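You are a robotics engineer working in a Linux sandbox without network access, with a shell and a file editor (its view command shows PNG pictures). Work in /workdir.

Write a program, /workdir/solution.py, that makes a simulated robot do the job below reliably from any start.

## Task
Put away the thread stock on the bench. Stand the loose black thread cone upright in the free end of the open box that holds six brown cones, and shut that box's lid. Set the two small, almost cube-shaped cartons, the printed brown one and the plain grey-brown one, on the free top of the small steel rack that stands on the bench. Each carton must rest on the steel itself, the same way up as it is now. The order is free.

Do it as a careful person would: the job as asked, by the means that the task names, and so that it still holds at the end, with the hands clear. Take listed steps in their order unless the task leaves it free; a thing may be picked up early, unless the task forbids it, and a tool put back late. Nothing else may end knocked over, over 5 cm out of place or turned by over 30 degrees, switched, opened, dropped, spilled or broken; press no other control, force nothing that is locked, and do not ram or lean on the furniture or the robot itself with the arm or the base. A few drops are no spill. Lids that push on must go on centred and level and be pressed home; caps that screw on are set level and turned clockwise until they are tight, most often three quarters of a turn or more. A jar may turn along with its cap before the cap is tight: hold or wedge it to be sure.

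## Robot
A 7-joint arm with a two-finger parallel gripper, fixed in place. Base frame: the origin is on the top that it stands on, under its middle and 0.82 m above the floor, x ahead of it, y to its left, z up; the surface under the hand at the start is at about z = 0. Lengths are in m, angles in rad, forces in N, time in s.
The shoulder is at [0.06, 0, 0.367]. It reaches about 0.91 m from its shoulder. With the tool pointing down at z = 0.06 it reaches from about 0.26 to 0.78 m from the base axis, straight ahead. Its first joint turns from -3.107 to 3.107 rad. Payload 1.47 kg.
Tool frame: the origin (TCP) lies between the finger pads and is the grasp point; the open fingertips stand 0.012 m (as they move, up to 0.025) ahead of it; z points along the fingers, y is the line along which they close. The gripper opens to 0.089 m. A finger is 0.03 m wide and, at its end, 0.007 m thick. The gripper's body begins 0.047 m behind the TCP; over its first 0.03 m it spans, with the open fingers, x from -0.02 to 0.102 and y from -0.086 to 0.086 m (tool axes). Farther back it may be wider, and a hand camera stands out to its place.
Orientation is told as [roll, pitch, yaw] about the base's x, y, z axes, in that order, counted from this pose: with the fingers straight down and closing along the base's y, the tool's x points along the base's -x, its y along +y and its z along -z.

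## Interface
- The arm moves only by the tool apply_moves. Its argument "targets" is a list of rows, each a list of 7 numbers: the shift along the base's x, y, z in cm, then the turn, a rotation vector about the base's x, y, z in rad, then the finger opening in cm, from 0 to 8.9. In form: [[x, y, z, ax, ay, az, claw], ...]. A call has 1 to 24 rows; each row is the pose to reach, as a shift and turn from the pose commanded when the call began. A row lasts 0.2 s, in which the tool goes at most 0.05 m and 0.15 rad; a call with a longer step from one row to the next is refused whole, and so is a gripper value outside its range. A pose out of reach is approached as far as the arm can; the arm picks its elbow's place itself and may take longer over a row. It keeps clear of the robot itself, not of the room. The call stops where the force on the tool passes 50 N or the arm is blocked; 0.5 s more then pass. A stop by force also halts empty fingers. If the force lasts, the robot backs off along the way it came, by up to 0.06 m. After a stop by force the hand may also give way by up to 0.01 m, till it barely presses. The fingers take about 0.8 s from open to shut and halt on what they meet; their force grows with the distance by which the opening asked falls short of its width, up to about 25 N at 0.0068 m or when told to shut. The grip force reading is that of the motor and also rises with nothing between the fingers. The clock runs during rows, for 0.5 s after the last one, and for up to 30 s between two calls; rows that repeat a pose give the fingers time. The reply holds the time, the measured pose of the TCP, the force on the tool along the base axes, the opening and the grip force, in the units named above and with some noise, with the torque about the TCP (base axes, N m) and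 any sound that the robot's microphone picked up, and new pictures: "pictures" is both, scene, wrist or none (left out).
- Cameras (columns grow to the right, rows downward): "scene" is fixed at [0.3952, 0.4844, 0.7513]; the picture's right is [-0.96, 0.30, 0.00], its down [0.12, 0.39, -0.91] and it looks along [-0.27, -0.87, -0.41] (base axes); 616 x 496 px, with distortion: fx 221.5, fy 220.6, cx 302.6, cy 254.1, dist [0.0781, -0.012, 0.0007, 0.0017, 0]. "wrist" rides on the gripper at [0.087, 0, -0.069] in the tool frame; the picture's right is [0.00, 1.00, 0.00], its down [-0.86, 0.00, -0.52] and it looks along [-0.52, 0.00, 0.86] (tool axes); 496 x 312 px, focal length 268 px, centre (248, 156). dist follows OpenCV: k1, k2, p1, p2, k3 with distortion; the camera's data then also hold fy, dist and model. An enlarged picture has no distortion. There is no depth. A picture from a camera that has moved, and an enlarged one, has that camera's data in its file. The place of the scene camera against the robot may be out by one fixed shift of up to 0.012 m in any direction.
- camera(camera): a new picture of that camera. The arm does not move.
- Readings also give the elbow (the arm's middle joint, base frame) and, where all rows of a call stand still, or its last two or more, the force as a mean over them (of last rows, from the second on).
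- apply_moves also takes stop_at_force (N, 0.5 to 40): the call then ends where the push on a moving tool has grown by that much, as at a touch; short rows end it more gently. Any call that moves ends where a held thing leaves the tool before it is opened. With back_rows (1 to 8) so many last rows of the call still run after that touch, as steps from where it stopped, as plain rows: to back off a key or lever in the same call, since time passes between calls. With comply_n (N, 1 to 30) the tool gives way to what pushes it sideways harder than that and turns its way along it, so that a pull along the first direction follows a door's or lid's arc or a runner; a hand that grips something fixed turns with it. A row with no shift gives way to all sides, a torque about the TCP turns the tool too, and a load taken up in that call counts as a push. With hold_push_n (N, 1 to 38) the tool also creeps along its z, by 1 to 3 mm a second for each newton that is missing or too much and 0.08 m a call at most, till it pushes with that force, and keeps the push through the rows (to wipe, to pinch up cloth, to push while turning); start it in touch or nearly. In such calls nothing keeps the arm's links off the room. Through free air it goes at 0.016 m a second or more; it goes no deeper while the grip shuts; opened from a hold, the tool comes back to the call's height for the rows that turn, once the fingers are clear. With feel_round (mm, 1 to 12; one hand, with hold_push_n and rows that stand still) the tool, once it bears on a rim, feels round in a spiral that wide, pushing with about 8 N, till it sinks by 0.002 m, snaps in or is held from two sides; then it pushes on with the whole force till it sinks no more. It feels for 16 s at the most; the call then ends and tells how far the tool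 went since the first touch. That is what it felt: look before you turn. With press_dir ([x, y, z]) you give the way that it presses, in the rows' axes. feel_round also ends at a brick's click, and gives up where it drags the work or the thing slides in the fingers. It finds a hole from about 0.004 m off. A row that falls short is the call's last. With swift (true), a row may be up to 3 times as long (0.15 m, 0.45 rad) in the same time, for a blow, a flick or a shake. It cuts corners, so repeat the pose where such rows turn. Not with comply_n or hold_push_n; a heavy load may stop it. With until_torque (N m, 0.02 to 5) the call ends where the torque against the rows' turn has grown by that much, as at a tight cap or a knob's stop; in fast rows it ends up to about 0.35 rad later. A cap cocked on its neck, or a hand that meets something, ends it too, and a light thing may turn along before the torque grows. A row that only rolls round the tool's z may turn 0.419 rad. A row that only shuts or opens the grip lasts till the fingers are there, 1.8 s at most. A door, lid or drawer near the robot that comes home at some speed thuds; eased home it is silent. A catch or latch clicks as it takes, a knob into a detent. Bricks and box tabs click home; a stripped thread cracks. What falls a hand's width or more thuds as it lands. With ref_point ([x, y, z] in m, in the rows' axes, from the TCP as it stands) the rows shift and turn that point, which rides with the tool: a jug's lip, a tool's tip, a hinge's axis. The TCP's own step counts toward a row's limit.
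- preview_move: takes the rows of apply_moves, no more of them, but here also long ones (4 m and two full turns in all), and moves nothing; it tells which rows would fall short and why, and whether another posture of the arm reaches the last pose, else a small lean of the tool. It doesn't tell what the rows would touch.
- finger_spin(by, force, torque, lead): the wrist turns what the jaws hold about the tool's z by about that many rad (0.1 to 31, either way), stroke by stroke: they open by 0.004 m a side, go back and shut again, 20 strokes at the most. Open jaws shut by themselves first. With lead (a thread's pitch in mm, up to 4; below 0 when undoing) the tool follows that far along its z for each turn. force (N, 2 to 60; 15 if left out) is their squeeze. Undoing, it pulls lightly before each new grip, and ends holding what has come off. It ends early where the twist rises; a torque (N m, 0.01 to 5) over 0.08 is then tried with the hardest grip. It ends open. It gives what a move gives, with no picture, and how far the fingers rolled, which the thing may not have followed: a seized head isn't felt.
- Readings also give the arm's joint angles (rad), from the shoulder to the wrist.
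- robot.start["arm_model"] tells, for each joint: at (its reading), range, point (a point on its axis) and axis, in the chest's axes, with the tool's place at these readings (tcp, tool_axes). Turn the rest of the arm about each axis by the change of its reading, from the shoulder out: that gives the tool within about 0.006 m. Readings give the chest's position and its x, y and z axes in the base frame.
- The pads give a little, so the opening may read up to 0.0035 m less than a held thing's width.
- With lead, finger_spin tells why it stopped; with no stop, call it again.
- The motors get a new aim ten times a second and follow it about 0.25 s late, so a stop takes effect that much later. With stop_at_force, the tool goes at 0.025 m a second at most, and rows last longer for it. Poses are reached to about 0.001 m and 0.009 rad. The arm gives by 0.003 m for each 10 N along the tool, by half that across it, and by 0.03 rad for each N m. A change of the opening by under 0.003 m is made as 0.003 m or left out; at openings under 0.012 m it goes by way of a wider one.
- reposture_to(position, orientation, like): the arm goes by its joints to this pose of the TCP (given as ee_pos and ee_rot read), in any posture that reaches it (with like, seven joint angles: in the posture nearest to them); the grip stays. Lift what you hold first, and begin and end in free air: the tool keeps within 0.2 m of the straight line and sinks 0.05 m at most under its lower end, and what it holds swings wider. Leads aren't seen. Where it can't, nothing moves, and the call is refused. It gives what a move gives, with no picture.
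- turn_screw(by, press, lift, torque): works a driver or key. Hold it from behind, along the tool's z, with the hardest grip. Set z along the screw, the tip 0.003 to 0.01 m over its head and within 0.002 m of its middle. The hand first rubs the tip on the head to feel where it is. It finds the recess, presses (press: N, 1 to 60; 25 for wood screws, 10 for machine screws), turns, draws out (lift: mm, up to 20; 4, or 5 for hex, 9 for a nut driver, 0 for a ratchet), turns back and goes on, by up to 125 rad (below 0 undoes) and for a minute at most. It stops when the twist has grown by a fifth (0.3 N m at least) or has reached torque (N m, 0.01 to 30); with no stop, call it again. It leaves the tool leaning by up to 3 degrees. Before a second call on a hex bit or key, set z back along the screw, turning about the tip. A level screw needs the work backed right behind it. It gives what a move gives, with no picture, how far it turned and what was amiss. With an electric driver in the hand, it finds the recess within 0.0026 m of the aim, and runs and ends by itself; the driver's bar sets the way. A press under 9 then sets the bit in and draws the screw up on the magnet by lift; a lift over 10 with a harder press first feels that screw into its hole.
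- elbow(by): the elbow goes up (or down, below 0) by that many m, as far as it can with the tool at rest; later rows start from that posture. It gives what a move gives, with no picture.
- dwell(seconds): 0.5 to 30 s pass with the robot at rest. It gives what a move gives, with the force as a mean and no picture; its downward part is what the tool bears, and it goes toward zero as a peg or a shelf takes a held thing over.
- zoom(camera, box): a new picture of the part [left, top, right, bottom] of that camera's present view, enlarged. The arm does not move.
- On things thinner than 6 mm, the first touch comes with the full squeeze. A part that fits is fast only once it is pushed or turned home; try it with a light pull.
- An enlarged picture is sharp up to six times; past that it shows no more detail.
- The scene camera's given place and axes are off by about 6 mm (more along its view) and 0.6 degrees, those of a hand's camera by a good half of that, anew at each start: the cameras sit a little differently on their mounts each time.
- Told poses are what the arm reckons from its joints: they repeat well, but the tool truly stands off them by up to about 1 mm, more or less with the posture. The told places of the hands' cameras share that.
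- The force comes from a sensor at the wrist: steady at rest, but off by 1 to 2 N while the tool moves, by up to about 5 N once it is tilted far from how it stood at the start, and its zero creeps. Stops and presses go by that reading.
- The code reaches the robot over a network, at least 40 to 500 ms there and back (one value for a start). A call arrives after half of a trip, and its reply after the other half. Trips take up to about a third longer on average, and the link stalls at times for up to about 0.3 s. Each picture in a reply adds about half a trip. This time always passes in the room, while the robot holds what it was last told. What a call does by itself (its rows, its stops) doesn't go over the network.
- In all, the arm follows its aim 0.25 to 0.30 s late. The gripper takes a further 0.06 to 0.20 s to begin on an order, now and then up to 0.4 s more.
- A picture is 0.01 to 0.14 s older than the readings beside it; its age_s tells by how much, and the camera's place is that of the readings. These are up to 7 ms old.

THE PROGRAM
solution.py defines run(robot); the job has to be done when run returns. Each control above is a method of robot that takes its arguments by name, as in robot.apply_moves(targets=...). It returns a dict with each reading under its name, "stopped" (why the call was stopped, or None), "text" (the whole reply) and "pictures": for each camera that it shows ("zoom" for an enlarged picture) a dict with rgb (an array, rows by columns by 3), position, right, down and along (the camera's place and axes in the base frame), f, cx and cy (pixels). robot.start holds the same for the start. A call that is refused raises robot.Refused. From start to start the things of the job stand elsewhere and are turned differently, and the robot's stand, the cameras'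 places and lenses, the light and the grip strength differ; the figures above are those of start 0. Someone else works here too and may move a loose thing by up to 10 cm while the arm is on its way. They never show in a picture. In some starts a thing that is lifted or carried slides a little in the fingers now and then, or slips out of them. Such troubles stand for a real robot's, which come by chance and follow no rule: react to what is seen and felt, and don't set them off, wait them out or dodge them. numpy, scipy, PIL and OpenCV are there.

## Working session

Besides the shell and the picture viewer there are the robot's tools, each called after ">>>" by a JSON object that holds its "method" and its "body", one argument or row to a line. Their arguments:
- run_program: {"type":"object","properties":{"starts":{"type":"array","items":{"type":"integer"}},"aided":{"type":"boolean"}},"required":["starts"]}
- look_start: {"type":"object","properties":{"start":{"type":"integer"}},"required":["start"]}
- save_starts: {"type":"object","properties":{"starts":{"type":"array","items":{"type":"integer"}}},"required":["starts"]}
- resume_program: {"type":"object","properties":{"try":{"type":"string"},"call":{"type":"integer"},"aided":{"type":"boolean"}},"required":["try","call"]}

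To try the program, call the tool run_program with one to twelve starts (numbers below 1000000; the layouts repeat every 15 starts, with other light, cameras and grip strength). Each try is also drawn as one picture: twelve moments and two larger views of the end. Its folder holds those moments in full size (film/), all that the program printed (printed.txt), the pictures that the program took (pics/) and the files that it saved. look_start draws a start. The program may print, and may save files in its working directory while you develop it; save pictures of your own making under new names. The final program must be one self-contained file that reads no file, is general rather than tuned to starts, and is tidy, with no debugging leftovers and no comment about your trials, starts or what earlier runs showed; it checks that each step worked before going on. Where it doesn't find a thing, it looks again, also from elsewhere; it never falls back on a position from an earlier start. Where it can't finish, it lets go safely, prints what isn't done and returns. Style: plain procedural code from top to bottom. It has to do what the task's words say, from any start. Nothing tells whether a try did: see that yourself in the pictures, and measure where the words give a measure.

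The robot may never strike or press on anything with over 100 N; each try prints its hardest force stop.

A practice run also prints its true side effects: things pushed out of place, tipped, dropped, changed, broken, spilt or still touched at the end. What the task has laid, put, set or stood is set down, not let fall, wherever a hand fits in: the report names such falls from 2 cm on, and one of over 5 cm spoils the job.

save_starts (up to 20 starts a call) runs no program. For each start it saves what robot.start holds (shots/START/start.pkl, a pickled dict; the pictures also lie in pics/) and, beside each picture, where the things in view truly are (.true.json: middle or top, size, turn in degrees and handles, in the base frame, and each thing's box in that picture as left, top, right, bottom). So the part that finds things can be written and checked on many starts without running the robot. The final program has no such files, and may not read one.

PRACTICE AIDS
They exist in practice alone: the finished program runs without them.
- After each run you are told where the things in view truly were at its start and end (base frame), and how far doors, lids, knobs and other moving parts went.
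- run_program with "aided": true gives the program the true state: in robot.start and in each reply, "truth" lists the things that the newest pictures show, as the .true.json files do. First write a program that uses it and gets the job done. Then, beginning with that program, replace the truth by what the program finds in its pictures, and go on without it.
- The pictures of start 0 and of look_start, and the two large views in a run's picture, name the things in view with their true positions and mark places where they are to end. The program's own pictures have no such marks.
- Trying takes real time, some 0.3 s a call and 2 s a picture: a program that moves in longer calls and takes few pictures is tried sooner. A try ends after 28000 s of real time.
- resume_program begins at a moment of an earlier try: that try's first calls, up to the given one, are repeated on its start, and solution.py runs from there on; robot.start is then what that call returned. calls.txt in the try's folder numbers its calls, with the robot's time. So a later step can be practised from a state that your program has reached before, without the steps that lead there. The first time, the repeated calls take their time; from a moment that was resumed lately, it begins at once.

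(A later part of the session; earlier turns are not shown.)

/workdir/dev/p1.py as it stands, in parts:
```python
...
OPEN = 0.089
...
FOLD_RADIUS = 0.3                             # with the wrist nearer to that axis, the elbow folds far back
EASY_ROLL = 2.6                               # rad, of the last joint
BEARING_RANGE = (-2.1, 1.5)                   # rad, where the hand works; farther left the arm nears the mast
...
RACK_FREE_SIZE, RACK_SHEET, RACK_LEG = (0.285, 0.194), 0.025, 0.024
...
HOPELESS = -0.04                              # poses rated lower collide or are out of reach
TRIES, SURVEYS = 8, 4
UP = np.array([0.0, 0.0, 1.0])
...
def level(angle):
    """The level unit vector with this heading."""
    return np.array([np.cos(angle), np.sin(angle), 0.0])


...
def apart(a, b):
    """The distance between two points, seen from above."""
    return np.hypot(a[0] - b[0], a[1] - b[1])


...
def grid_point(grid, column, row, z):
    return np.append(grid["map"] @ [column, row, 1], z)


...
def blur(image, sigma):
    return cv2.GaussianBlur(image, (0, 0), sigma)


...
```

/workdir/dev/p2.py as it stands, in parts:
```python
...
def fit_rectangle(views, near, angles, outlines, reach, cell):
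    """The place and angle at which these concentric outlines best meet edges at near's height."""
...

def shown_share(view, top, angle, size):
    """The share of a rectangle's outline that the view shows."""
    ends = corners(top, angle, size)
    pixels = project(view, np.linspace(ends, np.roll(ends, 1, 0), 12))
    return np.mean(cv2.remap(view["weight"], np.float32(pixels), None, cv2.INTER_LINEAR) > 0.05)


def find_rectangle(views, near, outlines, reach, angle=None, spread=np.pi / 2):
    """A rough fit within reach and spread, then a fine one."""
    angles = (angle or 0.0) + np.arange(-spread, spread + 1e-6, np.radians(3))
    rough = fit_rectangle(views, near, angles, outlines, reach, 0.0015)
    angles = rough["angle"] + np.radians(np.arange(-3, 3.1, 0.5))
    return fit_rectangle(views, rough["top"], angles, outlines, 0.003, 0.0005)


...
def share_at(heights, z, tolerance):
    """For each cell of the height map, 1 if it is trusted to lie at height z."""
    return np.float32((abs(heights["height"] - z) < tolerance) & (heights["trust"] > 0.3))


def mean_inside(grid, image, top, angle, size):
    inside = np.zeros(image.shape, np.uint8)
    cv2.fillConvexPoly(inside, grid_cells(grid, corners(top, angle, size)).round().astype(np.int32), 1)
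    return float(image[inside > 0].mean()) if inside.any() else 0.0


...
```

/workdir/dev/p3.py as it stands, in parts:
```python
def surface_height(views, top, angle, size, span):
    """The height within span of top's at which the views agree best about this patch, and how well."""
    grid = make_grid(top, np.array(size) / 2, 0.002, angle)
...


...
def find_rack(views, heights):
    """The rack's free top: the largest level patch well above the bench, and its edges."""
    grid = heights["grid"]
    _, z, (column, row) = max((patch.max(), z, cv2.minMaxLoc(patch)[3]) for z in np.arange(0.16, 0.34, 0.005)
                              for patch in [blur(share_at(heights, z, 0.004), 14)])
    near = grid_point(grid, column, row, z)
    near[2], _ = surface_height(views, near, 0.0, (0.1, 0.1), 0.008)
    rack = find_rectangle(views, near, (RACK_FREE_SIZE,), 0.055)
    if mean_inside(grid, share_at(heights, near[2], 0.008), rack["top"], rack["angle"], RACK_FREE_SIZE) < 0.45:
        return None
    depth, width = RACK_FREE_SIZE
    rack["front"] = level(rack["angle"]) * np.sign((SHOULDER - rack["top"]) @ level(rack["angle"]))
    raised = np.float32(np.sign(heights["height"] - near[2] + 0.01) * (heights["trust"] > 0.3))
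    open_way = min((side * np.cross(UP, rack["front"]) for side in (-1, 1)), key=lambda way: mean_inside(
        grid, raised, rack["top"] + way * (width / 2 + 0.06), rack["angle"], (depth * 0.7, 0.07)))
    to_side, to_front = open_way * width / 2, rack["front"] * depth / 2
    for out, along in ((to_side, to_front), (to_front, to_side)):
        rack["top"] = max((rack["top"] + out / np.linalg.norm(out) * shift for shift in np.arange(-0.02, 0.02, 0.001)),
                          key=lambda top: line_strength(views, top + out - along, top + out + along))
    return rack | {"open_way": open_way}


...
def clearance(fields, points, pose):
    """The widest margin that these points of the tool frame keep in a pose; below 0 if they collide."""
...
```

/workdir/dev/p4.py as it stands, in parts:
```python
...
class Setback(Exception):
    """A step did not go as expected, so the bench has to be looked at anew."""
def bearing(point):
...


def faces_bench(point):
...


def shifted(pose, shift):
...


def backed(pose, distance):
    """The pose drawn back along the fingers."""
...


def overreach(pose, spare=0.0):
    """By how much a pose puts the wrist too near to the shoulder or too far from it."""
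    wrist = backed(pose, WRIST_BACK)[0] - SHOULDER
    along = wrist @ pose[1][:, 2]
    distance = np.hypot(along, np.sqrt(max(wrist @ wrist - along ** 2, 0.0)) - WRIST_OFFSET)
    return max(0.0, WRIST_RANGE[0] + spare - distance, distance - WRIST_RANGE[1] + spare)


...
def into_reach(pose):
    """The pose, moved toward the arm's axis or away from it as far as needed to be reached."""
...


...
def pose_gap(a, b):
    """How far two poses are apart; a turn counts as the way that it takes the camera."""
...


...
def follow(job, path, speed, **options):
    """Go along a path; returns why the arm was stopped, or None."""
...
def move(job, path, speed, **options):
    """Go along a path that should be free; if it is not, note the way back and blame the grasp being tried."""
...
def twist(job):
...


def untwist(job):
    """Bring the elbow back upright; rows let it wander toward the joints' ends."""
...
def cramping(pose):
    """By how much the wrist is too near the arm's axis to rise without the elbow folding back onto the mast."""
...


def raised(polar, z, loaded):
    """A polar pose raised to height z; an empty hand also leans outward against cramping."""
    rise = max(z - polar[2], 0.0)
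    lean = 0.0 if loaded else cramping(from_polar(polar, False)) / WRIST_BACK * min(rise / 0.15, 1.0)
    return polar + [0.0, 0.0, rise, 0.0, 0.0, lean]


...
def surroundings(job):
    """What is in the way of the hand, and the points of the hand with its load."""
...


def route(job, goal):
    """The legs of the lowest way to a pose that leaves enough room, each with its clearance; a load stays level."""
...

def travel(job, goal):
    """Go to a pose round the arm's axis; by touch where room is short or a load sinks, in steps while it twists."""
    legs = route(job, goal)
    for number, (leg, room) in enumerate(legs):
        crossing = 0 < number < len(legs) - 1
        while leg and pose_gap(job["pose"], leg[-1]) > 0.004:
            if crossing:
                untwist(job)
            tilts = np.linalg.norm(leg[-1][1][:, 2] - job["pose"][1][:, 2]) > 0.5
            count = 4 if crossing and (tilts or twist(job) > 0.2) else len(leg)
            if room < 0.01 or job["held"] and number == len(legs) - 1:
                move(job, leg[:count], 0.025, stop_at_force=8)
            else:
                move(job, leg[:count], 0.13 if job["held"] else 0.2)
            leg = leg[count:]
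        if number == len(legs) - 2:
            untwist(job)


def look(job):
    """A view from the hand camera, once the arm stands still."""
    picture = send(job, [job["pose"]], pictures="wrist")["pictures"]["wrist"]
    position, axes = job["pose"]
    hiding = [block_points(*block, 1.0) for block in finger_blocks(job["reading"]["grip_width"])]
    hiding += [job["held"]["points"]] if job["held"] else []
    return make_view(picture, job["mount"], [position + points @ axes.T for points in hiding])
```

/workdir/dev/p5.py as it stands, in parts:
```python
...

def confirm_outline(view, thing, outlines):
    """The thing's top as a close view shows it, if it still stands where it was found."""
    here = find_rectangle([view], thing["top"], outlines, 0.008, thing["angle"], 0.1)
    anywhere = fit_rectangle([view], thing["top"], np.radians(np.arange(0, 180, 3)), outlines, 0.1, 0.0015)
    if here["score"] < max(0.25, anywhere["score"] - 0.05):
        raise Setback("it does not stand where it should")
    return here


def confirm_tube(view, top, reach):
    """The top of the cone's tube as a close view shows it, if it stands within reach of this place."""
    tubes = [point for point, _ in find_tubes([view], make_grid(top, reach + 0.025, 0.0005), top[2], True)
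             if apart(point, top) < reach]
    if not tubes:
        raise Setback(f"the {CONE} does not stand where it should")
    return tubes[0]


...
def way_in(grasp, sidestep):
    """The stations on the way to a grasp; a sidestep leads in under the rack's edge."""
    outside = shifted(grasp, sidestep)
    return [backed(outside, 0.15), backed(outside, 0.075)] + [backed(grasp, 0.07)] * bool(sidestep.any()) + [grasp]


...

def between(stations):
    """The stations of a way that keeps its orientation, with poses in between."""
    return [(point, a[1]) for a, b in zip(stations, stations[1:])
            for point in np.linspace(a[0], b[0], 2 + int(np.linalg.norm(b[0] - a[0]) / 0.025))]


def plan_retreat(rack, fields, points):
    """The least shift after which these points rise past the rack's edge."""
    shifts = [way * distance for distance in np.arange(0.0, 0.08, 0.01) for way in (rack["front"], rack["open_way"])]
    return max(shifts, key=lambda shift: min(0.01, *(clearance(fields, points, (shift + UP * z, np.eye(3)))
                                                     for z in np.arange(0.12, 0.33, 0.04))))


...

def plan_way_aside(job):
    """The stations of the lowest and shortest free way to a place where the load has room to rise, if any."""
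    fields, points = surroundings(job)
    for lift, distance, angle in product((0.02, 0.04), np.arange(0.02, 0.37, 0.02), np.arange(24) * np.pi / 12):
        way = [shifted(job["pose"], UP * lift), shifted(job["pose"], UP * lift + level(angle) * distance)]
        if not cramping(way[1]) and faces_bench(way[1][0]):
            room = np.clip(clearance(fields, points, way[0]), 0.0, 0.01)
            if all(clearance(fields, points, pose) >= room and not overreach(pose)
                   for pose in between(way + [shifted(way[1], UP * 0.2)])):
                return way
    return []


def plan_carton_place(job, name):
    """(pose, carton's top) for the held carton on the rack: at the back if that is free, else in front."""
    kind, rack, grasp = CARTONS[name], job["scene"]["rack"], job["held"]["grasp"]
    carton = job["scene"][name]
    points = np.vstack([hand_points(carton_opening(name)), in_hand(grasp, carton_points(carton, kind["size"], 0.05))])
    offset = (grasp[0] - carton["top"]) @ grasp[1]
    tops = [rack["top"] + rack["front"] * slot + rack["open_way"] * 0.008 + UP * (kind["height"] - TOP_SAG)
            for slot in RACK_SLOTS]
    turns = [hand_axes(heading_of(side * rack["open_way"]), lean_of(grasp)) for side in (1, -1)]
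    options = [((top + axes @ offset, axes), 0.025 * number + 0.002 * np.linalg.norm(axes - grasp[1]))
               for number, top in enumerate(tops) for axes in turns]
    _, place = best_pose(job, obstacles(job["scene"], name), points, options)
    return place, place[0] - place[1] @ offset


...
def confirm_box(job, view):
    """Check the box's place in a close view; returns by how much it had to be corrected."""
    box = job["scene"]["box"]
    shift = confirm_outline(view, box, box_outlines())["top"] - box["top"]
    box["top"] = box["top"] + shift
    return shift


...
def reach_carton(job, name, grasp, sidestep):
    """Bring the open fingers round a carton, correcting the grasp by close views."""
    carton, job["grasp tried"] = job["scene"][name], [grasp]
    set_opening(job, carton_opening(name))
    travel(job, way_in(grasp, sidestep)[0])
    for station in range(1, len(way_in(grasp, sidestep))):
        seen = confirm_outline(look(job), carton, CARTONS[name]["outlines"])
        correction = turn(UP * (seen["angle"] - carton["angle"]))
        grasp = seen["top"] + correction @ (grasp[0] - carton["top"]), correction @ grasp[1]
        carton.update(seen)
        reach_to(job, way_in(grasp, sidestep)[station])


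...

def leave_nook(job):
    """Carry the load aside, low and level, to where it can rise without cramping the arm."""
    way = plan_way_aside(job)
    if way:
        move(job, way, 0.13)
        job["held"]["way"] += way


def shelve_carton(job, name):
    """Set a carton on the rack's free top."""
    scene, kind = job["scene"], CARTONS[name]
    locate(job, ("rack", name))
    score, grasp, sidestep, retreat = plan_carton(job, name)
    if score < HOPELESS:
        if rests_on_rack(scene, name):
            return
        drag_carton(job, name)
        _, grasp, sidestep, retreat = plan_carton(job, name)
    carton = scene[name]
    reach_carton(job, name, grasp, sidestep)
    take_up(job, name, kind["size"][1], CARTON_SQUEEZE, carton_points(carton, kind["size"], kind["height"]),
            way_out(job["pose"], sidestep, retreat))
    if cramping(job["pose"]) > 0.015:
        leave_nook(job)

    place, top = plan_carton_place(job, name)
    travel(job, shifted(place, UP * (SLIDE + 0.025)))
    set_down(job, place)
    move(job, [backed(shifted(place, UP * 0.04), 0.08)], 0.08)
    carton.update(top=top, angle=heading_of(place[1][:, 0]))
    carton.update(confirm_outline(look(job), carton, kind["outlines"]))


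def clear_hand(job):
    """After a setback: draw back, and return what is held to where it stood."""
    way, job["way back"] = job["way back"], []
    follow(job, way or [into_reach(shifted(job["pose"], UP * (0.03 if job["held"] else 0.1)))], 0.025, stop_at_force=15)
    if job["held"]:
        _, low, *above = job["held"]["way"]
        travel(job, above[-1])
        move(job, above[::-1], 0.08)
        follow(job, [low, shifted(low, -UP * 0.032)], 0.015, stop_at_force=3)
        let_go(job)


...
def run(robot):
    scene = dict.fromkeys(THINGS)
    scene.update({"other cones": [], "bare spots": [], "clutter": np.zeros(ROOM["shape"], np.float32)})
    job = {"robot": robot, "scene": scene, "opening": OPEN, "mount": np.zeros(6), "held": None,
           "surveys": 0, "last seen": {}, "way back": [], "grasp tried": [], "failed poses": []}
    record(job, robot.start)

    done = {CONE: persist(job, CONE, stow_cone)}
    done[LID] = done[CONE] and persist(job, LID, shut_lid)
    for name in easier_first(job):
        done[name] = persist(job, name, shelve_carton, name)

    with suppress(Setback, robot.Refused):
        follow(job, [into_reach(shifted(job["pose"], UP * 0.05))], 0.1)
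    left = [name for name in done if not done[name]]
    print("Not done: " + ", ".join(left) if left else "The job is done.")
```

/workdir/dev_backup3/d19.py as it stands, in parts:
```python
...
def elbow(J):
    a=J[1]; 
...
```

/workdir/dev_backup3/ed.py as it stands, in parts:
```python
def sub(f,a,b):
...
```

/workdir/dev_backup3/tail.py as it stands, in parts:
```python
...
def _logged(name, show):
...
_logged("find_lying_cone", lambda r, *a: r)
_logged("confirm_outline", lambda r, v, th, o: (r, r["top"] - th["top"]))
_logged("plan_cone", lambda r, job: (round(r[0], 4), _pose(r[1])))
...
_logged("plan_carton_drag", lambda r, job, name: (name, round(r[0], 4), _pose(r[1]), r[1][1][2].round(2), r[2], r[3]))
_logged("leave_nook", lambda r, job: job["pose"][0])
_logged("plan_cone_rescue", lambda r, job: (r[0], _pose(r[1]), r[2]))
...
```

>>> {"method": "run_program", "body": {
  "starts": [101,106],
  "aided": true
}}

```text
start 101: the program ran to its end; ended at 161 s after 82 calls; force stops 0; side effects: none; picture: runs/038_start101/film.png
truly, at the start (base frame, m): thread cone middle [0.55, -0.12, 0.042], turned 90.0 degrees; rack box 4 top [0.48, -0.27, 0.003], turned 90.0 degrees; lid middle [0.48, -0.337, 0.154], turned to 105.0 degrees (shut 0.0, open 130.0); Sitarvik thread box middle [0.161, -0.218, 0.05], turned 176.0 degrees; bench rack shelf top [0.112, -0.49, 0.27], turned 90.0 degrees; grey thread box middle [0.04, -0.22, 0.043], turned 90.0 degrees; lid middle [-0.046, -0.49, 0.366], turned to -0.0 degrees (shut 0.0, open 130.0); Sitarvik box of orange thread middle [-0.041, -0.49, 0.318], turned -180.0 degrees; lid middle [-0.265, -0.49, 0.366], turned to -0.0 degrees (shut 0.0, open 130.0); Sitarvik box of blue thread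 middle [-0.26, -0.49, 0.318], turned -180.0 degrees
truly, at the end (base frame, m): thread cone middle [0.55, -0.12, 0.042], turned 90.0 degrees; lid middle [0.48, -0.337, 0.154], turned to 105.0 degrees (shut 0.0, open 130.0); Sitarvik thread box middle [0.161, -0.218, 0.05], turned 176.0 degrees; bench rack shelf top [0.112, -0.49, 0.27], turned 90.0 degrees; grey thread box middle [0.04, -0.22, 0.043], turned 90.0 degrees; thread cone middle [-0.064, -0.39, 0.318], turned -143.0 degrees; lid middle [-0.046, -0.49, 0.366], turned to -0.0 degrees (shut 0.0, open 130.0); Sitarvik box of orange thread middle [-0.041, -0.49, 0.318], turned -180.0 degrees; lid middle [-0.265, -0.49, 0.366], turned to -0.0 degrees (shut 0.0, open 130.0); Sitarvik box of blue thread middle [-0.26, -0.49, 0.318], turned -180.0 degrees; lid middle [-0.2, -0.215, 0.116], turned to -0.0 degrees (shut 0.0, open 130.0); Tajuleem box of red thread middle [-0.2, -0.22, 0.057], turned 93.0 degrees
truly, parts that move: lid turns from 0 (shut) to 130 (open) degrees: 105 at the start, 105 to 105 on the way, 105 at the end; lid turns from 0 (shut) to 130 (open) degrees: -0 at the start, -0 to -0 on the way, -0 at the end; lid turns from 0 (shut) to 130 (open) degrees: -0 at the start, -0 to -0 on the way, -0 at the end; lid turns from 0 (shut) to 130 (open) degrees: 105 at the start, 105 to 105 on the way, 105 at the end; sample drawer slides from 0 (shut) to 320 (open) mm: 0 at the start, 0 to 0 on the way, 0 at the end; lid turns from 0 (shut) to 130 (open) degrees: -0 at the start, -0 to -0 on the way, -0 at the end; stationery drawer slides from 0 (shut) to 320 (open) mm: 0 at the start, 0 to 0 on the way, 0 at the end
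cam [0.3972 0.4856 0.7483]
> route (0.4s) (np.float64(0.513), [0.03, 0.03, 0.03, 0.03, 0.03, 0.03, 0.03])
-0.4 0.148/0.09 0.160/0.04 0.170/-0.01 0.184/-0.04 0.195/-0.04 0.204/-0.07 0.215/-0.06 0.227/-0.06 0.236/-0.06 0.248/-0.05 0.256/-0.06
-0.7 0.147/-0.01 0.161/-0.19 0.171/-0.24 0.182/-0.28 0.194/-0.30 0.205/-0.29 0.216/-0.30 0.227/-0.29 0.237/-0.28 0.246/-0.27 0.256/-0.26
-1.0 0.147/-0.07 0.160/-0.07 0.160/-0.07 STOP [-0.04, 0.1259, 0.6179]
-1.3 0.148/-0.73 0.161/-0.72 0.169/-0.72 0.182/-0.70 0.195/-0.70 0.206/-0.69 0.216/-0.67 0.226/-0.64 0.237/-0.64 0.247/-0.60 0.256/-0.59
-1.6 0.147/-0.03 0.159/-0.04 0.173/-0.03 0.182/-0.04 0.183/-0.04 STOP [0.0561, 0.183, 0.602]
-1.9 0.147/-0.19 0.160/-0.17 0.171/-0.16 0.183/-0.16 0.194/-0.16 0.206/-0.15 0.214/-0.15 0.227/-0.14 0.237/-0.13 0.247/-0.13 0.256/-0.12

start 106: the program ran to its end; ended at 145 s after 87 calls; force stops 0; side effects: none; picture: runs/038_start106/film.png
truly, at the start (base frame, m): thread cone middle [0.6, -0.12, 0.042], turned 90.0 degrees; rack box 4 top [0.53, -0.27, 0.003], turned 90.0 degrees; lid middle [0.53, -0.337, 0.154], turned to 105.0 degrees (shut 0.0, open 130.0); Sitarvik thread box middle [0.196, -0.233, 0.05], turned 5.0 degrees; bench rack shelf top [0.162, -0.49, 0.27], turned 90.0 degrees; grey thread box middle [0.072, -0.22, 0.043], turned 90.0 degrees; thread cone middle [-0.014, -0.39, 0.318], turned -143.0 degrees; lid middle [0.004, -0.49, 0.366], turned to -0.0 degrees (shut 0.0, open 130.0); Sitarvik box of orange thread middle [0.009, -0.49, 0.318], turned -180.0 degrees
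truly, at the end (base frame, m): thread cone middle [0.6, -0.12, 0.042], turned 90.0 degrees; lid middle [0.53, -0.337, 0.154], turned to 105.0 degrees (shut 0.0, open 130.0); Sitarvik thread box middle [0.196, -0.233, 0.05], turned 5.0 degrees; bench rack shelf top [0.162, -0.49, 0.27], turned 90.0 degrees; grey thread box middle [0.072, -0.22, 0.043], turned 90.0 degrees; thread cone middle [-0.014, -0.39, 0.318], turned -143.0 degrees; lid middle [0.004, -0.49, 0.366], turned to -0.0 degrees (shut 0.0, open 130.0); Sitarvik box of orange thread middle [0.009, -0.49, 0.318], turned -180.0 degrees; lid middle [-0.215, -0.49, 0.366], turned to -0.0 degrees (shut 0.0, open 130.0); Sitarvik box of blue thread middle [-0.21, -0.49, 0.318], turned -180.0 degrees; lid middle [-0.15, -0.215, 0.116], turned to -0.0 degrees (shut 0.0, open 130.0); Tajuleem box of red thread middle [-0.15, -0.22, 0.057], turned 93.0 degrees
truly, parts that move: lid turns from 0 (shut) to 130 (open) degrees: 105 at the start, 105 to 105 on the way, 105 at the end; lid turns from 0 (shut) to 130 (open) degrees: -0 at the start, -0 to -0 on the way, -0 at the end; lid turns from 0 (shut) to 130 (open) degrees: 105 at the start, 105 to 105 on the way, 105 at the end; lid turns from 0 (shut) to 130 (open) degrees: -0 at the start, -0 to -0 on the way, -0 at the end; lid turns from 0 (shut) to 130 (open) degrees: -0 at the start, -0 to -0 on the way, -0 at the end
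cam [0.403  0.483  0.5939]
> route (0.4s) (np.float64(0.567), [0.03, 0.03, 0.03])
-0.4 0.145/-0.01 0.162/-0.01 0.172/-0.01 0.180/-0.03 0.196/-0.06 0.205/-0.05 0.216/-0.06 0.226/-0.05 0.236/-0.05 0.248/-0.05 0.254/-0.05
-0.7 0.149/-0.04 0.159/-0.15 0.170/-0.23 0.183/-0.29 0.195/-0.30 0.206/-0.29 0.216/-0.30 0.226/-0.29 0.238/-0.28 0.245/-0.27 0.256/-0.25
-1.0 0.149/-0.07 0.158/-0.06 0.161/-0.04 STOP [-0.0349, 0.1309, 0.6169]
-1.3 0.149/-0.72 0.159/-0.74 0.171/-0.72 0.184/-0.71 0.192/-0.71 0.206/-0.68 0.215/-0.67 0.227/-0.64 0.238/-0.63 0.245/-0.61 0.257/-0.58
-1.6 0.148/-0.04 0.160/-0.04 0.169/-0.03 0.183/-0.03 0.195/-0.01 0.205/-0.01 0.214/0.01 0.227/0.00 0.238/0.00 0.245/-0.01 0.257/-0.00
-1.9 0.147/-0.14 0.160/-0.13 0.171/-0.13 0.183/-0.12 0.194/-0.12 0.205/-0.11 0.216/-0.11 0.225/-0.10 0.238/-0.11 0.248/-0.09 0.254/-0.09
```

```bash
cd /workdir; cp -r dev dev_backup4; cat > dev/e_tmp.py <<'E'
from ed import *
# rack
sub('p3.py','''    near = grid_point(grid, column, row, z)
    near[2], _ = surface_height(views, near, 0.0, (0.1, 0.1), 0.008)
    rack = find_rectangle(views, near, (RACK_FREE_SIZE,), 0.055)
    if mean_inside(grid, share_at(heights, near[2], 0.008), rack["top"], rack["angle"], RACK_FREE_SIZE) < 0.45:
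        return None
''','''    z, _ = surface_height(views, grid_point(grid, column, row, z), 0.0, (0.1, 0.1), 0.008)
    share = share_at(heights, z, 0.008)
    rack = find_rectangle(views, grid_point(grid, *cv2.minMaxLoc(blur(share, 20))[3], z), (RACK_FREE_SIZE,), 0.08)
    if rack["score"] < 0.47 or mean_inside(grid, share, rack["top"], rack["angle"], RACK_FREE_SIZE) < 0.35:
        return None
''')
sub('p3.py','np.sign(heights["height"] - near[2] + 0.01)','np.sign(heights["height"] - z + 0.01)')
between('p2.py','def shown_share','def find_rectangle','')
# confirm
between('p5.py','def confirm_outline','def confirm_tube','''def confirm_outline(job, view, thing, outlines):
    """The thing's top as a close view shows it, if it is still there; a place found again outweighs a like shape."""
    here = find_rectangle([view], thing["top"], outlines, 0.008, thing["angle"], 0.1)
    anywhere = fit_rectangle([view], thing["top"], np.radians(np.arange(0, 180, 3)), outlines, 0.1, 0.0015)
    found_again = any(apart(thing["top"], place) < 0.008 for place in job["doubted places"])
    if here["score"] < 0.25 or here["score"] < anywhere["score"] - 0.05 and not found_again:
        job["doubted places"].append(thing["top"])
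        raise Setback("it does not stand where it should")
    return here


''')
sub('p5.py','confirm_outline(view, box,','confirm_outline(job, view, box,')
sub('p5.py','seen = confirm_outline(look(job),','seen = confirm_outline(job, look(job),')
sub('p5.py','carton.update(confirm_outline(look(job),','carton.update(confirm_outline(job, look(job),')
sub('p5.py','''    job = {"robot": robot, "scene": scene, "opening": OPEN, "mount": np.zeros(6), "held": None,
           "surveys": 0, "last seen": {}, "way back": [], "grasp tried": [], "failed poses": []}''','''    job = {"robot": robot, "scene": scene, "opening": OPEN, "mount": np.zeros(6), "held": None, "surveys": 0,
           "last seen": {}, "doubted places": [], "way back": [], "grasp tried": [], "failed poses": []}''')
sub('tail.py','lambda r, v, th, o:','lambda r, job, v, th, o:')
sub('tail.py','_logged("leave_nook", lambda r, job: job["pose"][0])','_logged("way_aside", lambda r, job, pose: (pose[0], [p[0] for p in r[0]], r[1]))')
sub('p1.py','TRIES, SURVEYS = 8, 4','TRIES, SURVEYS = 10, 4')
# nooks
between('p5.py','def between(stations)','def plan_retreat','')
between('p5.py','def plan_way_aside','def plan_carton_place','')
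between('p5.py','def leave_nook','def shelve_carton','')
sub('p5.py','''    if cramping(job["pose"]) > 0.015:
        leave_nook(job)
''','')
sub('p4.py','''def overreach(pose''','''def between(stations):
    """The stations of a way that keeps its orientation, with poses in between."""
    return [(point, a[1]) for a, b in zip(stations, stations[1:])
            for point in np.linspace(a[0], b[0], 2 + int(np.linalg.norm(b[0] - a[0]) / 0.025))]


def overreach(pose''')
sub('p4.py','''def raised(polar''','''def in_nook(pose):
    """Whether the hand is low and cramped on the side where the mast stands behind the elbow."""
    return pose[0][2] < 0.3 and bearing(pose[0]) < 0 and cramping(pose) > 0.015


def raised(polar''')
between('p4.py','def travel(','def look(','''def way_aside(job, pose):
    """The stations of the lowest and shortest free way out of a nook to where the hand can rise, and its room."""
    fields, points = surroundings(job)
    for lift, distance, angle in product((0.0, 0.02, 0.04), np.arange(0.02, 0.37, 0.02), np.arange(24) * np.pi / 12):
        way = [pose, shifted(pose, UP * lift), shifted(pose, UP * lift + level(angle) * distance)]
        if not cramping(way[-1]) and faces_bench(way[-1][0]):
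            room = np.clip(clearance(fields, points, way[1]), 0.0, 0.01)
            if all(clearance(fields, points, passed) >= room and not overreach(passed)
                   for passed in between(way[1:] + [shifted(way[-1], UP * 0.2)])):
                return way, room
    return [], 0.0


def pass_along(job, path, room):
    """Go along a path, by touch if its room is short."""
    if room < 0.01:
        move(job, path, 0.025, stop_at_force=8)
    else:
        move(job, path, 0.13 if job["held"] else 0.2)


def cross_to(job, goal):
    """Go to a pose round the arm's axis, in steps while the arm twists; a load sinks by touch."""
    legs = route(job, goal)
    for number, (leg, room) in enumerate(legs):
        crossing = 0 < number < len(legs) - 1
        while leg and pose_gap(job["pose"], leg[-1]) > 0.004:
            if crossing:
                untwist(job)
            tilts = np.linalg.norm(leg[-1][1][:, 2] - job["pose"][1][:, 2]) > 0.5
            count = 4 if crossing and (tilts or twist(job) > 0.2) else len(leg)
            pass_along(job, leg[:count], 0.0 if job["held"] and number == len(legs) - 1 else room)
            leg = leg[count:]
        if number == len(legs) - 2:
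            untwist(job)


def travel(job, goal):
    """Go to a pose; a nook is left and entered from the side."""
    far = apart(job["pose"][0], goal[0]) > 0.05
    (leaving, room), (entering, room_there) = (way_aside(job, pose) if far and in_nook(pose) else ([], 0.0)
                                               for pose in (job["pose"], goal))
    if leaving:
        pass_along(job, leaving[1:], room)
    cross_to(job, entering[-1] if entering else goal)
    if entering:
        pass_along(job, entering[-2::-1], room_there)


''')
sub('p5.py','''    return [backed(outside, 0.15), backed(outside, 0.075)] + [backed(grasp, 0.07)] * bool(sidestep.any()) + [grasp]''',
'''    first = backed(outside, 0.115 if in_nook(outside) else 0.15)
    return [first, backed(outside, 0.075)] + [backed(grasp, 0.07)] * bool(sidestep.any()) + [grasp]''')
sub('p5.py','''    follow(job, way or [into_reach(shifted(job["pose"], UP * (0.03 if job["held"] else 0.1)))], 0.025, stop_at_force=15)
''','''    rise = 0.03 if job["held"] else 0.1
    if in_nook(job["pose"]):
        rise = np.clip(NOOK_HEIGHT - job["pose"][0][2], 0.0, rise)
    follow(job, way or [into_reach(shifted(job["pose"], UP * rise))], 0.025, stop_at_force=15)
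''')
sub('p1.py','''EASY_ROLL =''','''NOOK_HEIGHT = 0.18                            # so near, the hand stays under this height
EASY_ROLL =''')
E
cd dev && python3 e_tmp.py && cd .. && sh dev/build.sh; cat dev/mc.py
```

```text
1548 main.py
import sys,copy; sys.path.insert(0,'dev')
from d9 import *
from main import *
cv2.setNumThreads(1)
def scene_of(s):
    f=f'dev/scene{s}.pkl'
    if not os.path.exists(f):
        views,m,hm=get(s)
        scene = dict.fromkeys(THINGS) | {"other cones": [], "bare spots": [], "clutter": np.zeros(ROOM["shape"], np.float32)}
        job={'scene':scene,'last seen':{}}
        scene["bench"], scene["bare spots"] = bench_colour(views, hm), bare_spots(hm)
        find_things(job,views,hm,list(THINGS)); scene['clutter']=clutter_heights(scene,hm)
        pickle.dump(scene,open(f,'wb'))
    return pickle.load(open(f,'rb'))
I=(np.zeros(3),np.eye(3))
def free(sc,name,pts):
    pts=pts[pts[:,2]>0.012]
    return clearance(obstacles(sc,name),pts,I)>=0.004
def samples(s,kind,n,seed=0):
    rng=np.random.default_rng(seed+s); base=scene_of(s); k=0
    while k<n:
        sc=copy.deepcopy(base); a=rng.uniform(0,2*np.pi); d=rng.uniform(0.05,0.1)
        if kind in('stand','lie'):
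            sc[CONE]['top']=sc[CONE]['top']+level(a)*d
            if not free(sc,CONE,np.vstack([cone_points(sc[CONE]),cone_points(sc[CONE])+UP*0.013])): continue
            if kind=='lie': sc[CONE]={'top':at_height(sc[CONE]['top']-level(a)*0.04,0.038),'angle':a+np.pi+rng.normal()*0.15}
            name=CONE
        else:
            sc['box']['lid']=0.0; sc[CONE]=None
            job={'scene':sc,'failed poses':[]}
            if 'order' not in base: base['order']=easier_first(job)
            name=base['order'][k%2]
            if k%2: sc[base['order'][0]]={'top':sc['rack']['top']+sc['rack']['front']*RACK_SLOTS[0]+UP*0.095,'angle':sc['rack']['angle']+np.pi/2}
            sc[name]['top']=sc[name]['top']+level(a)*d; sc[name]['angle']+=rng.normal()*0.15
            if not free(sc,name,carton_points(sc[name],CARTONS[name]['size'],0.07)): continue
        k+=1
        yield name,{'scene':sc,'failed poses':[]}
if __name__=='__main__':
  kind,n=sys.argv[1],int(sys.argv[2])
  for s in map(int,sys.argv[3:]):
    R=[]; t=time.time()
    for name,job in samples(s,kind,n):
        if name==CONE:
            r=-1 if kind=='lie' else plan_cone(job)[0]
            if r<HOPELESS/2: r=plan_cone_rescue(job)[0]
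        else:
            r=plan_carton(job,name)[0]
        R.append(r)
        if r<-0.03: print('   ',name[:5],job['scene'][name]['top'][:2],round(np.degrees(job['scene'][name].get('angle',0))),round(r,3))
    R=np.array(R); print(kind,s,'bad',(R<HOPELESS).sum(),'poor',(R<-0.02).sum(),'of',n,'%.1fs each'%((time.time()-t)/n),flush=True)
```

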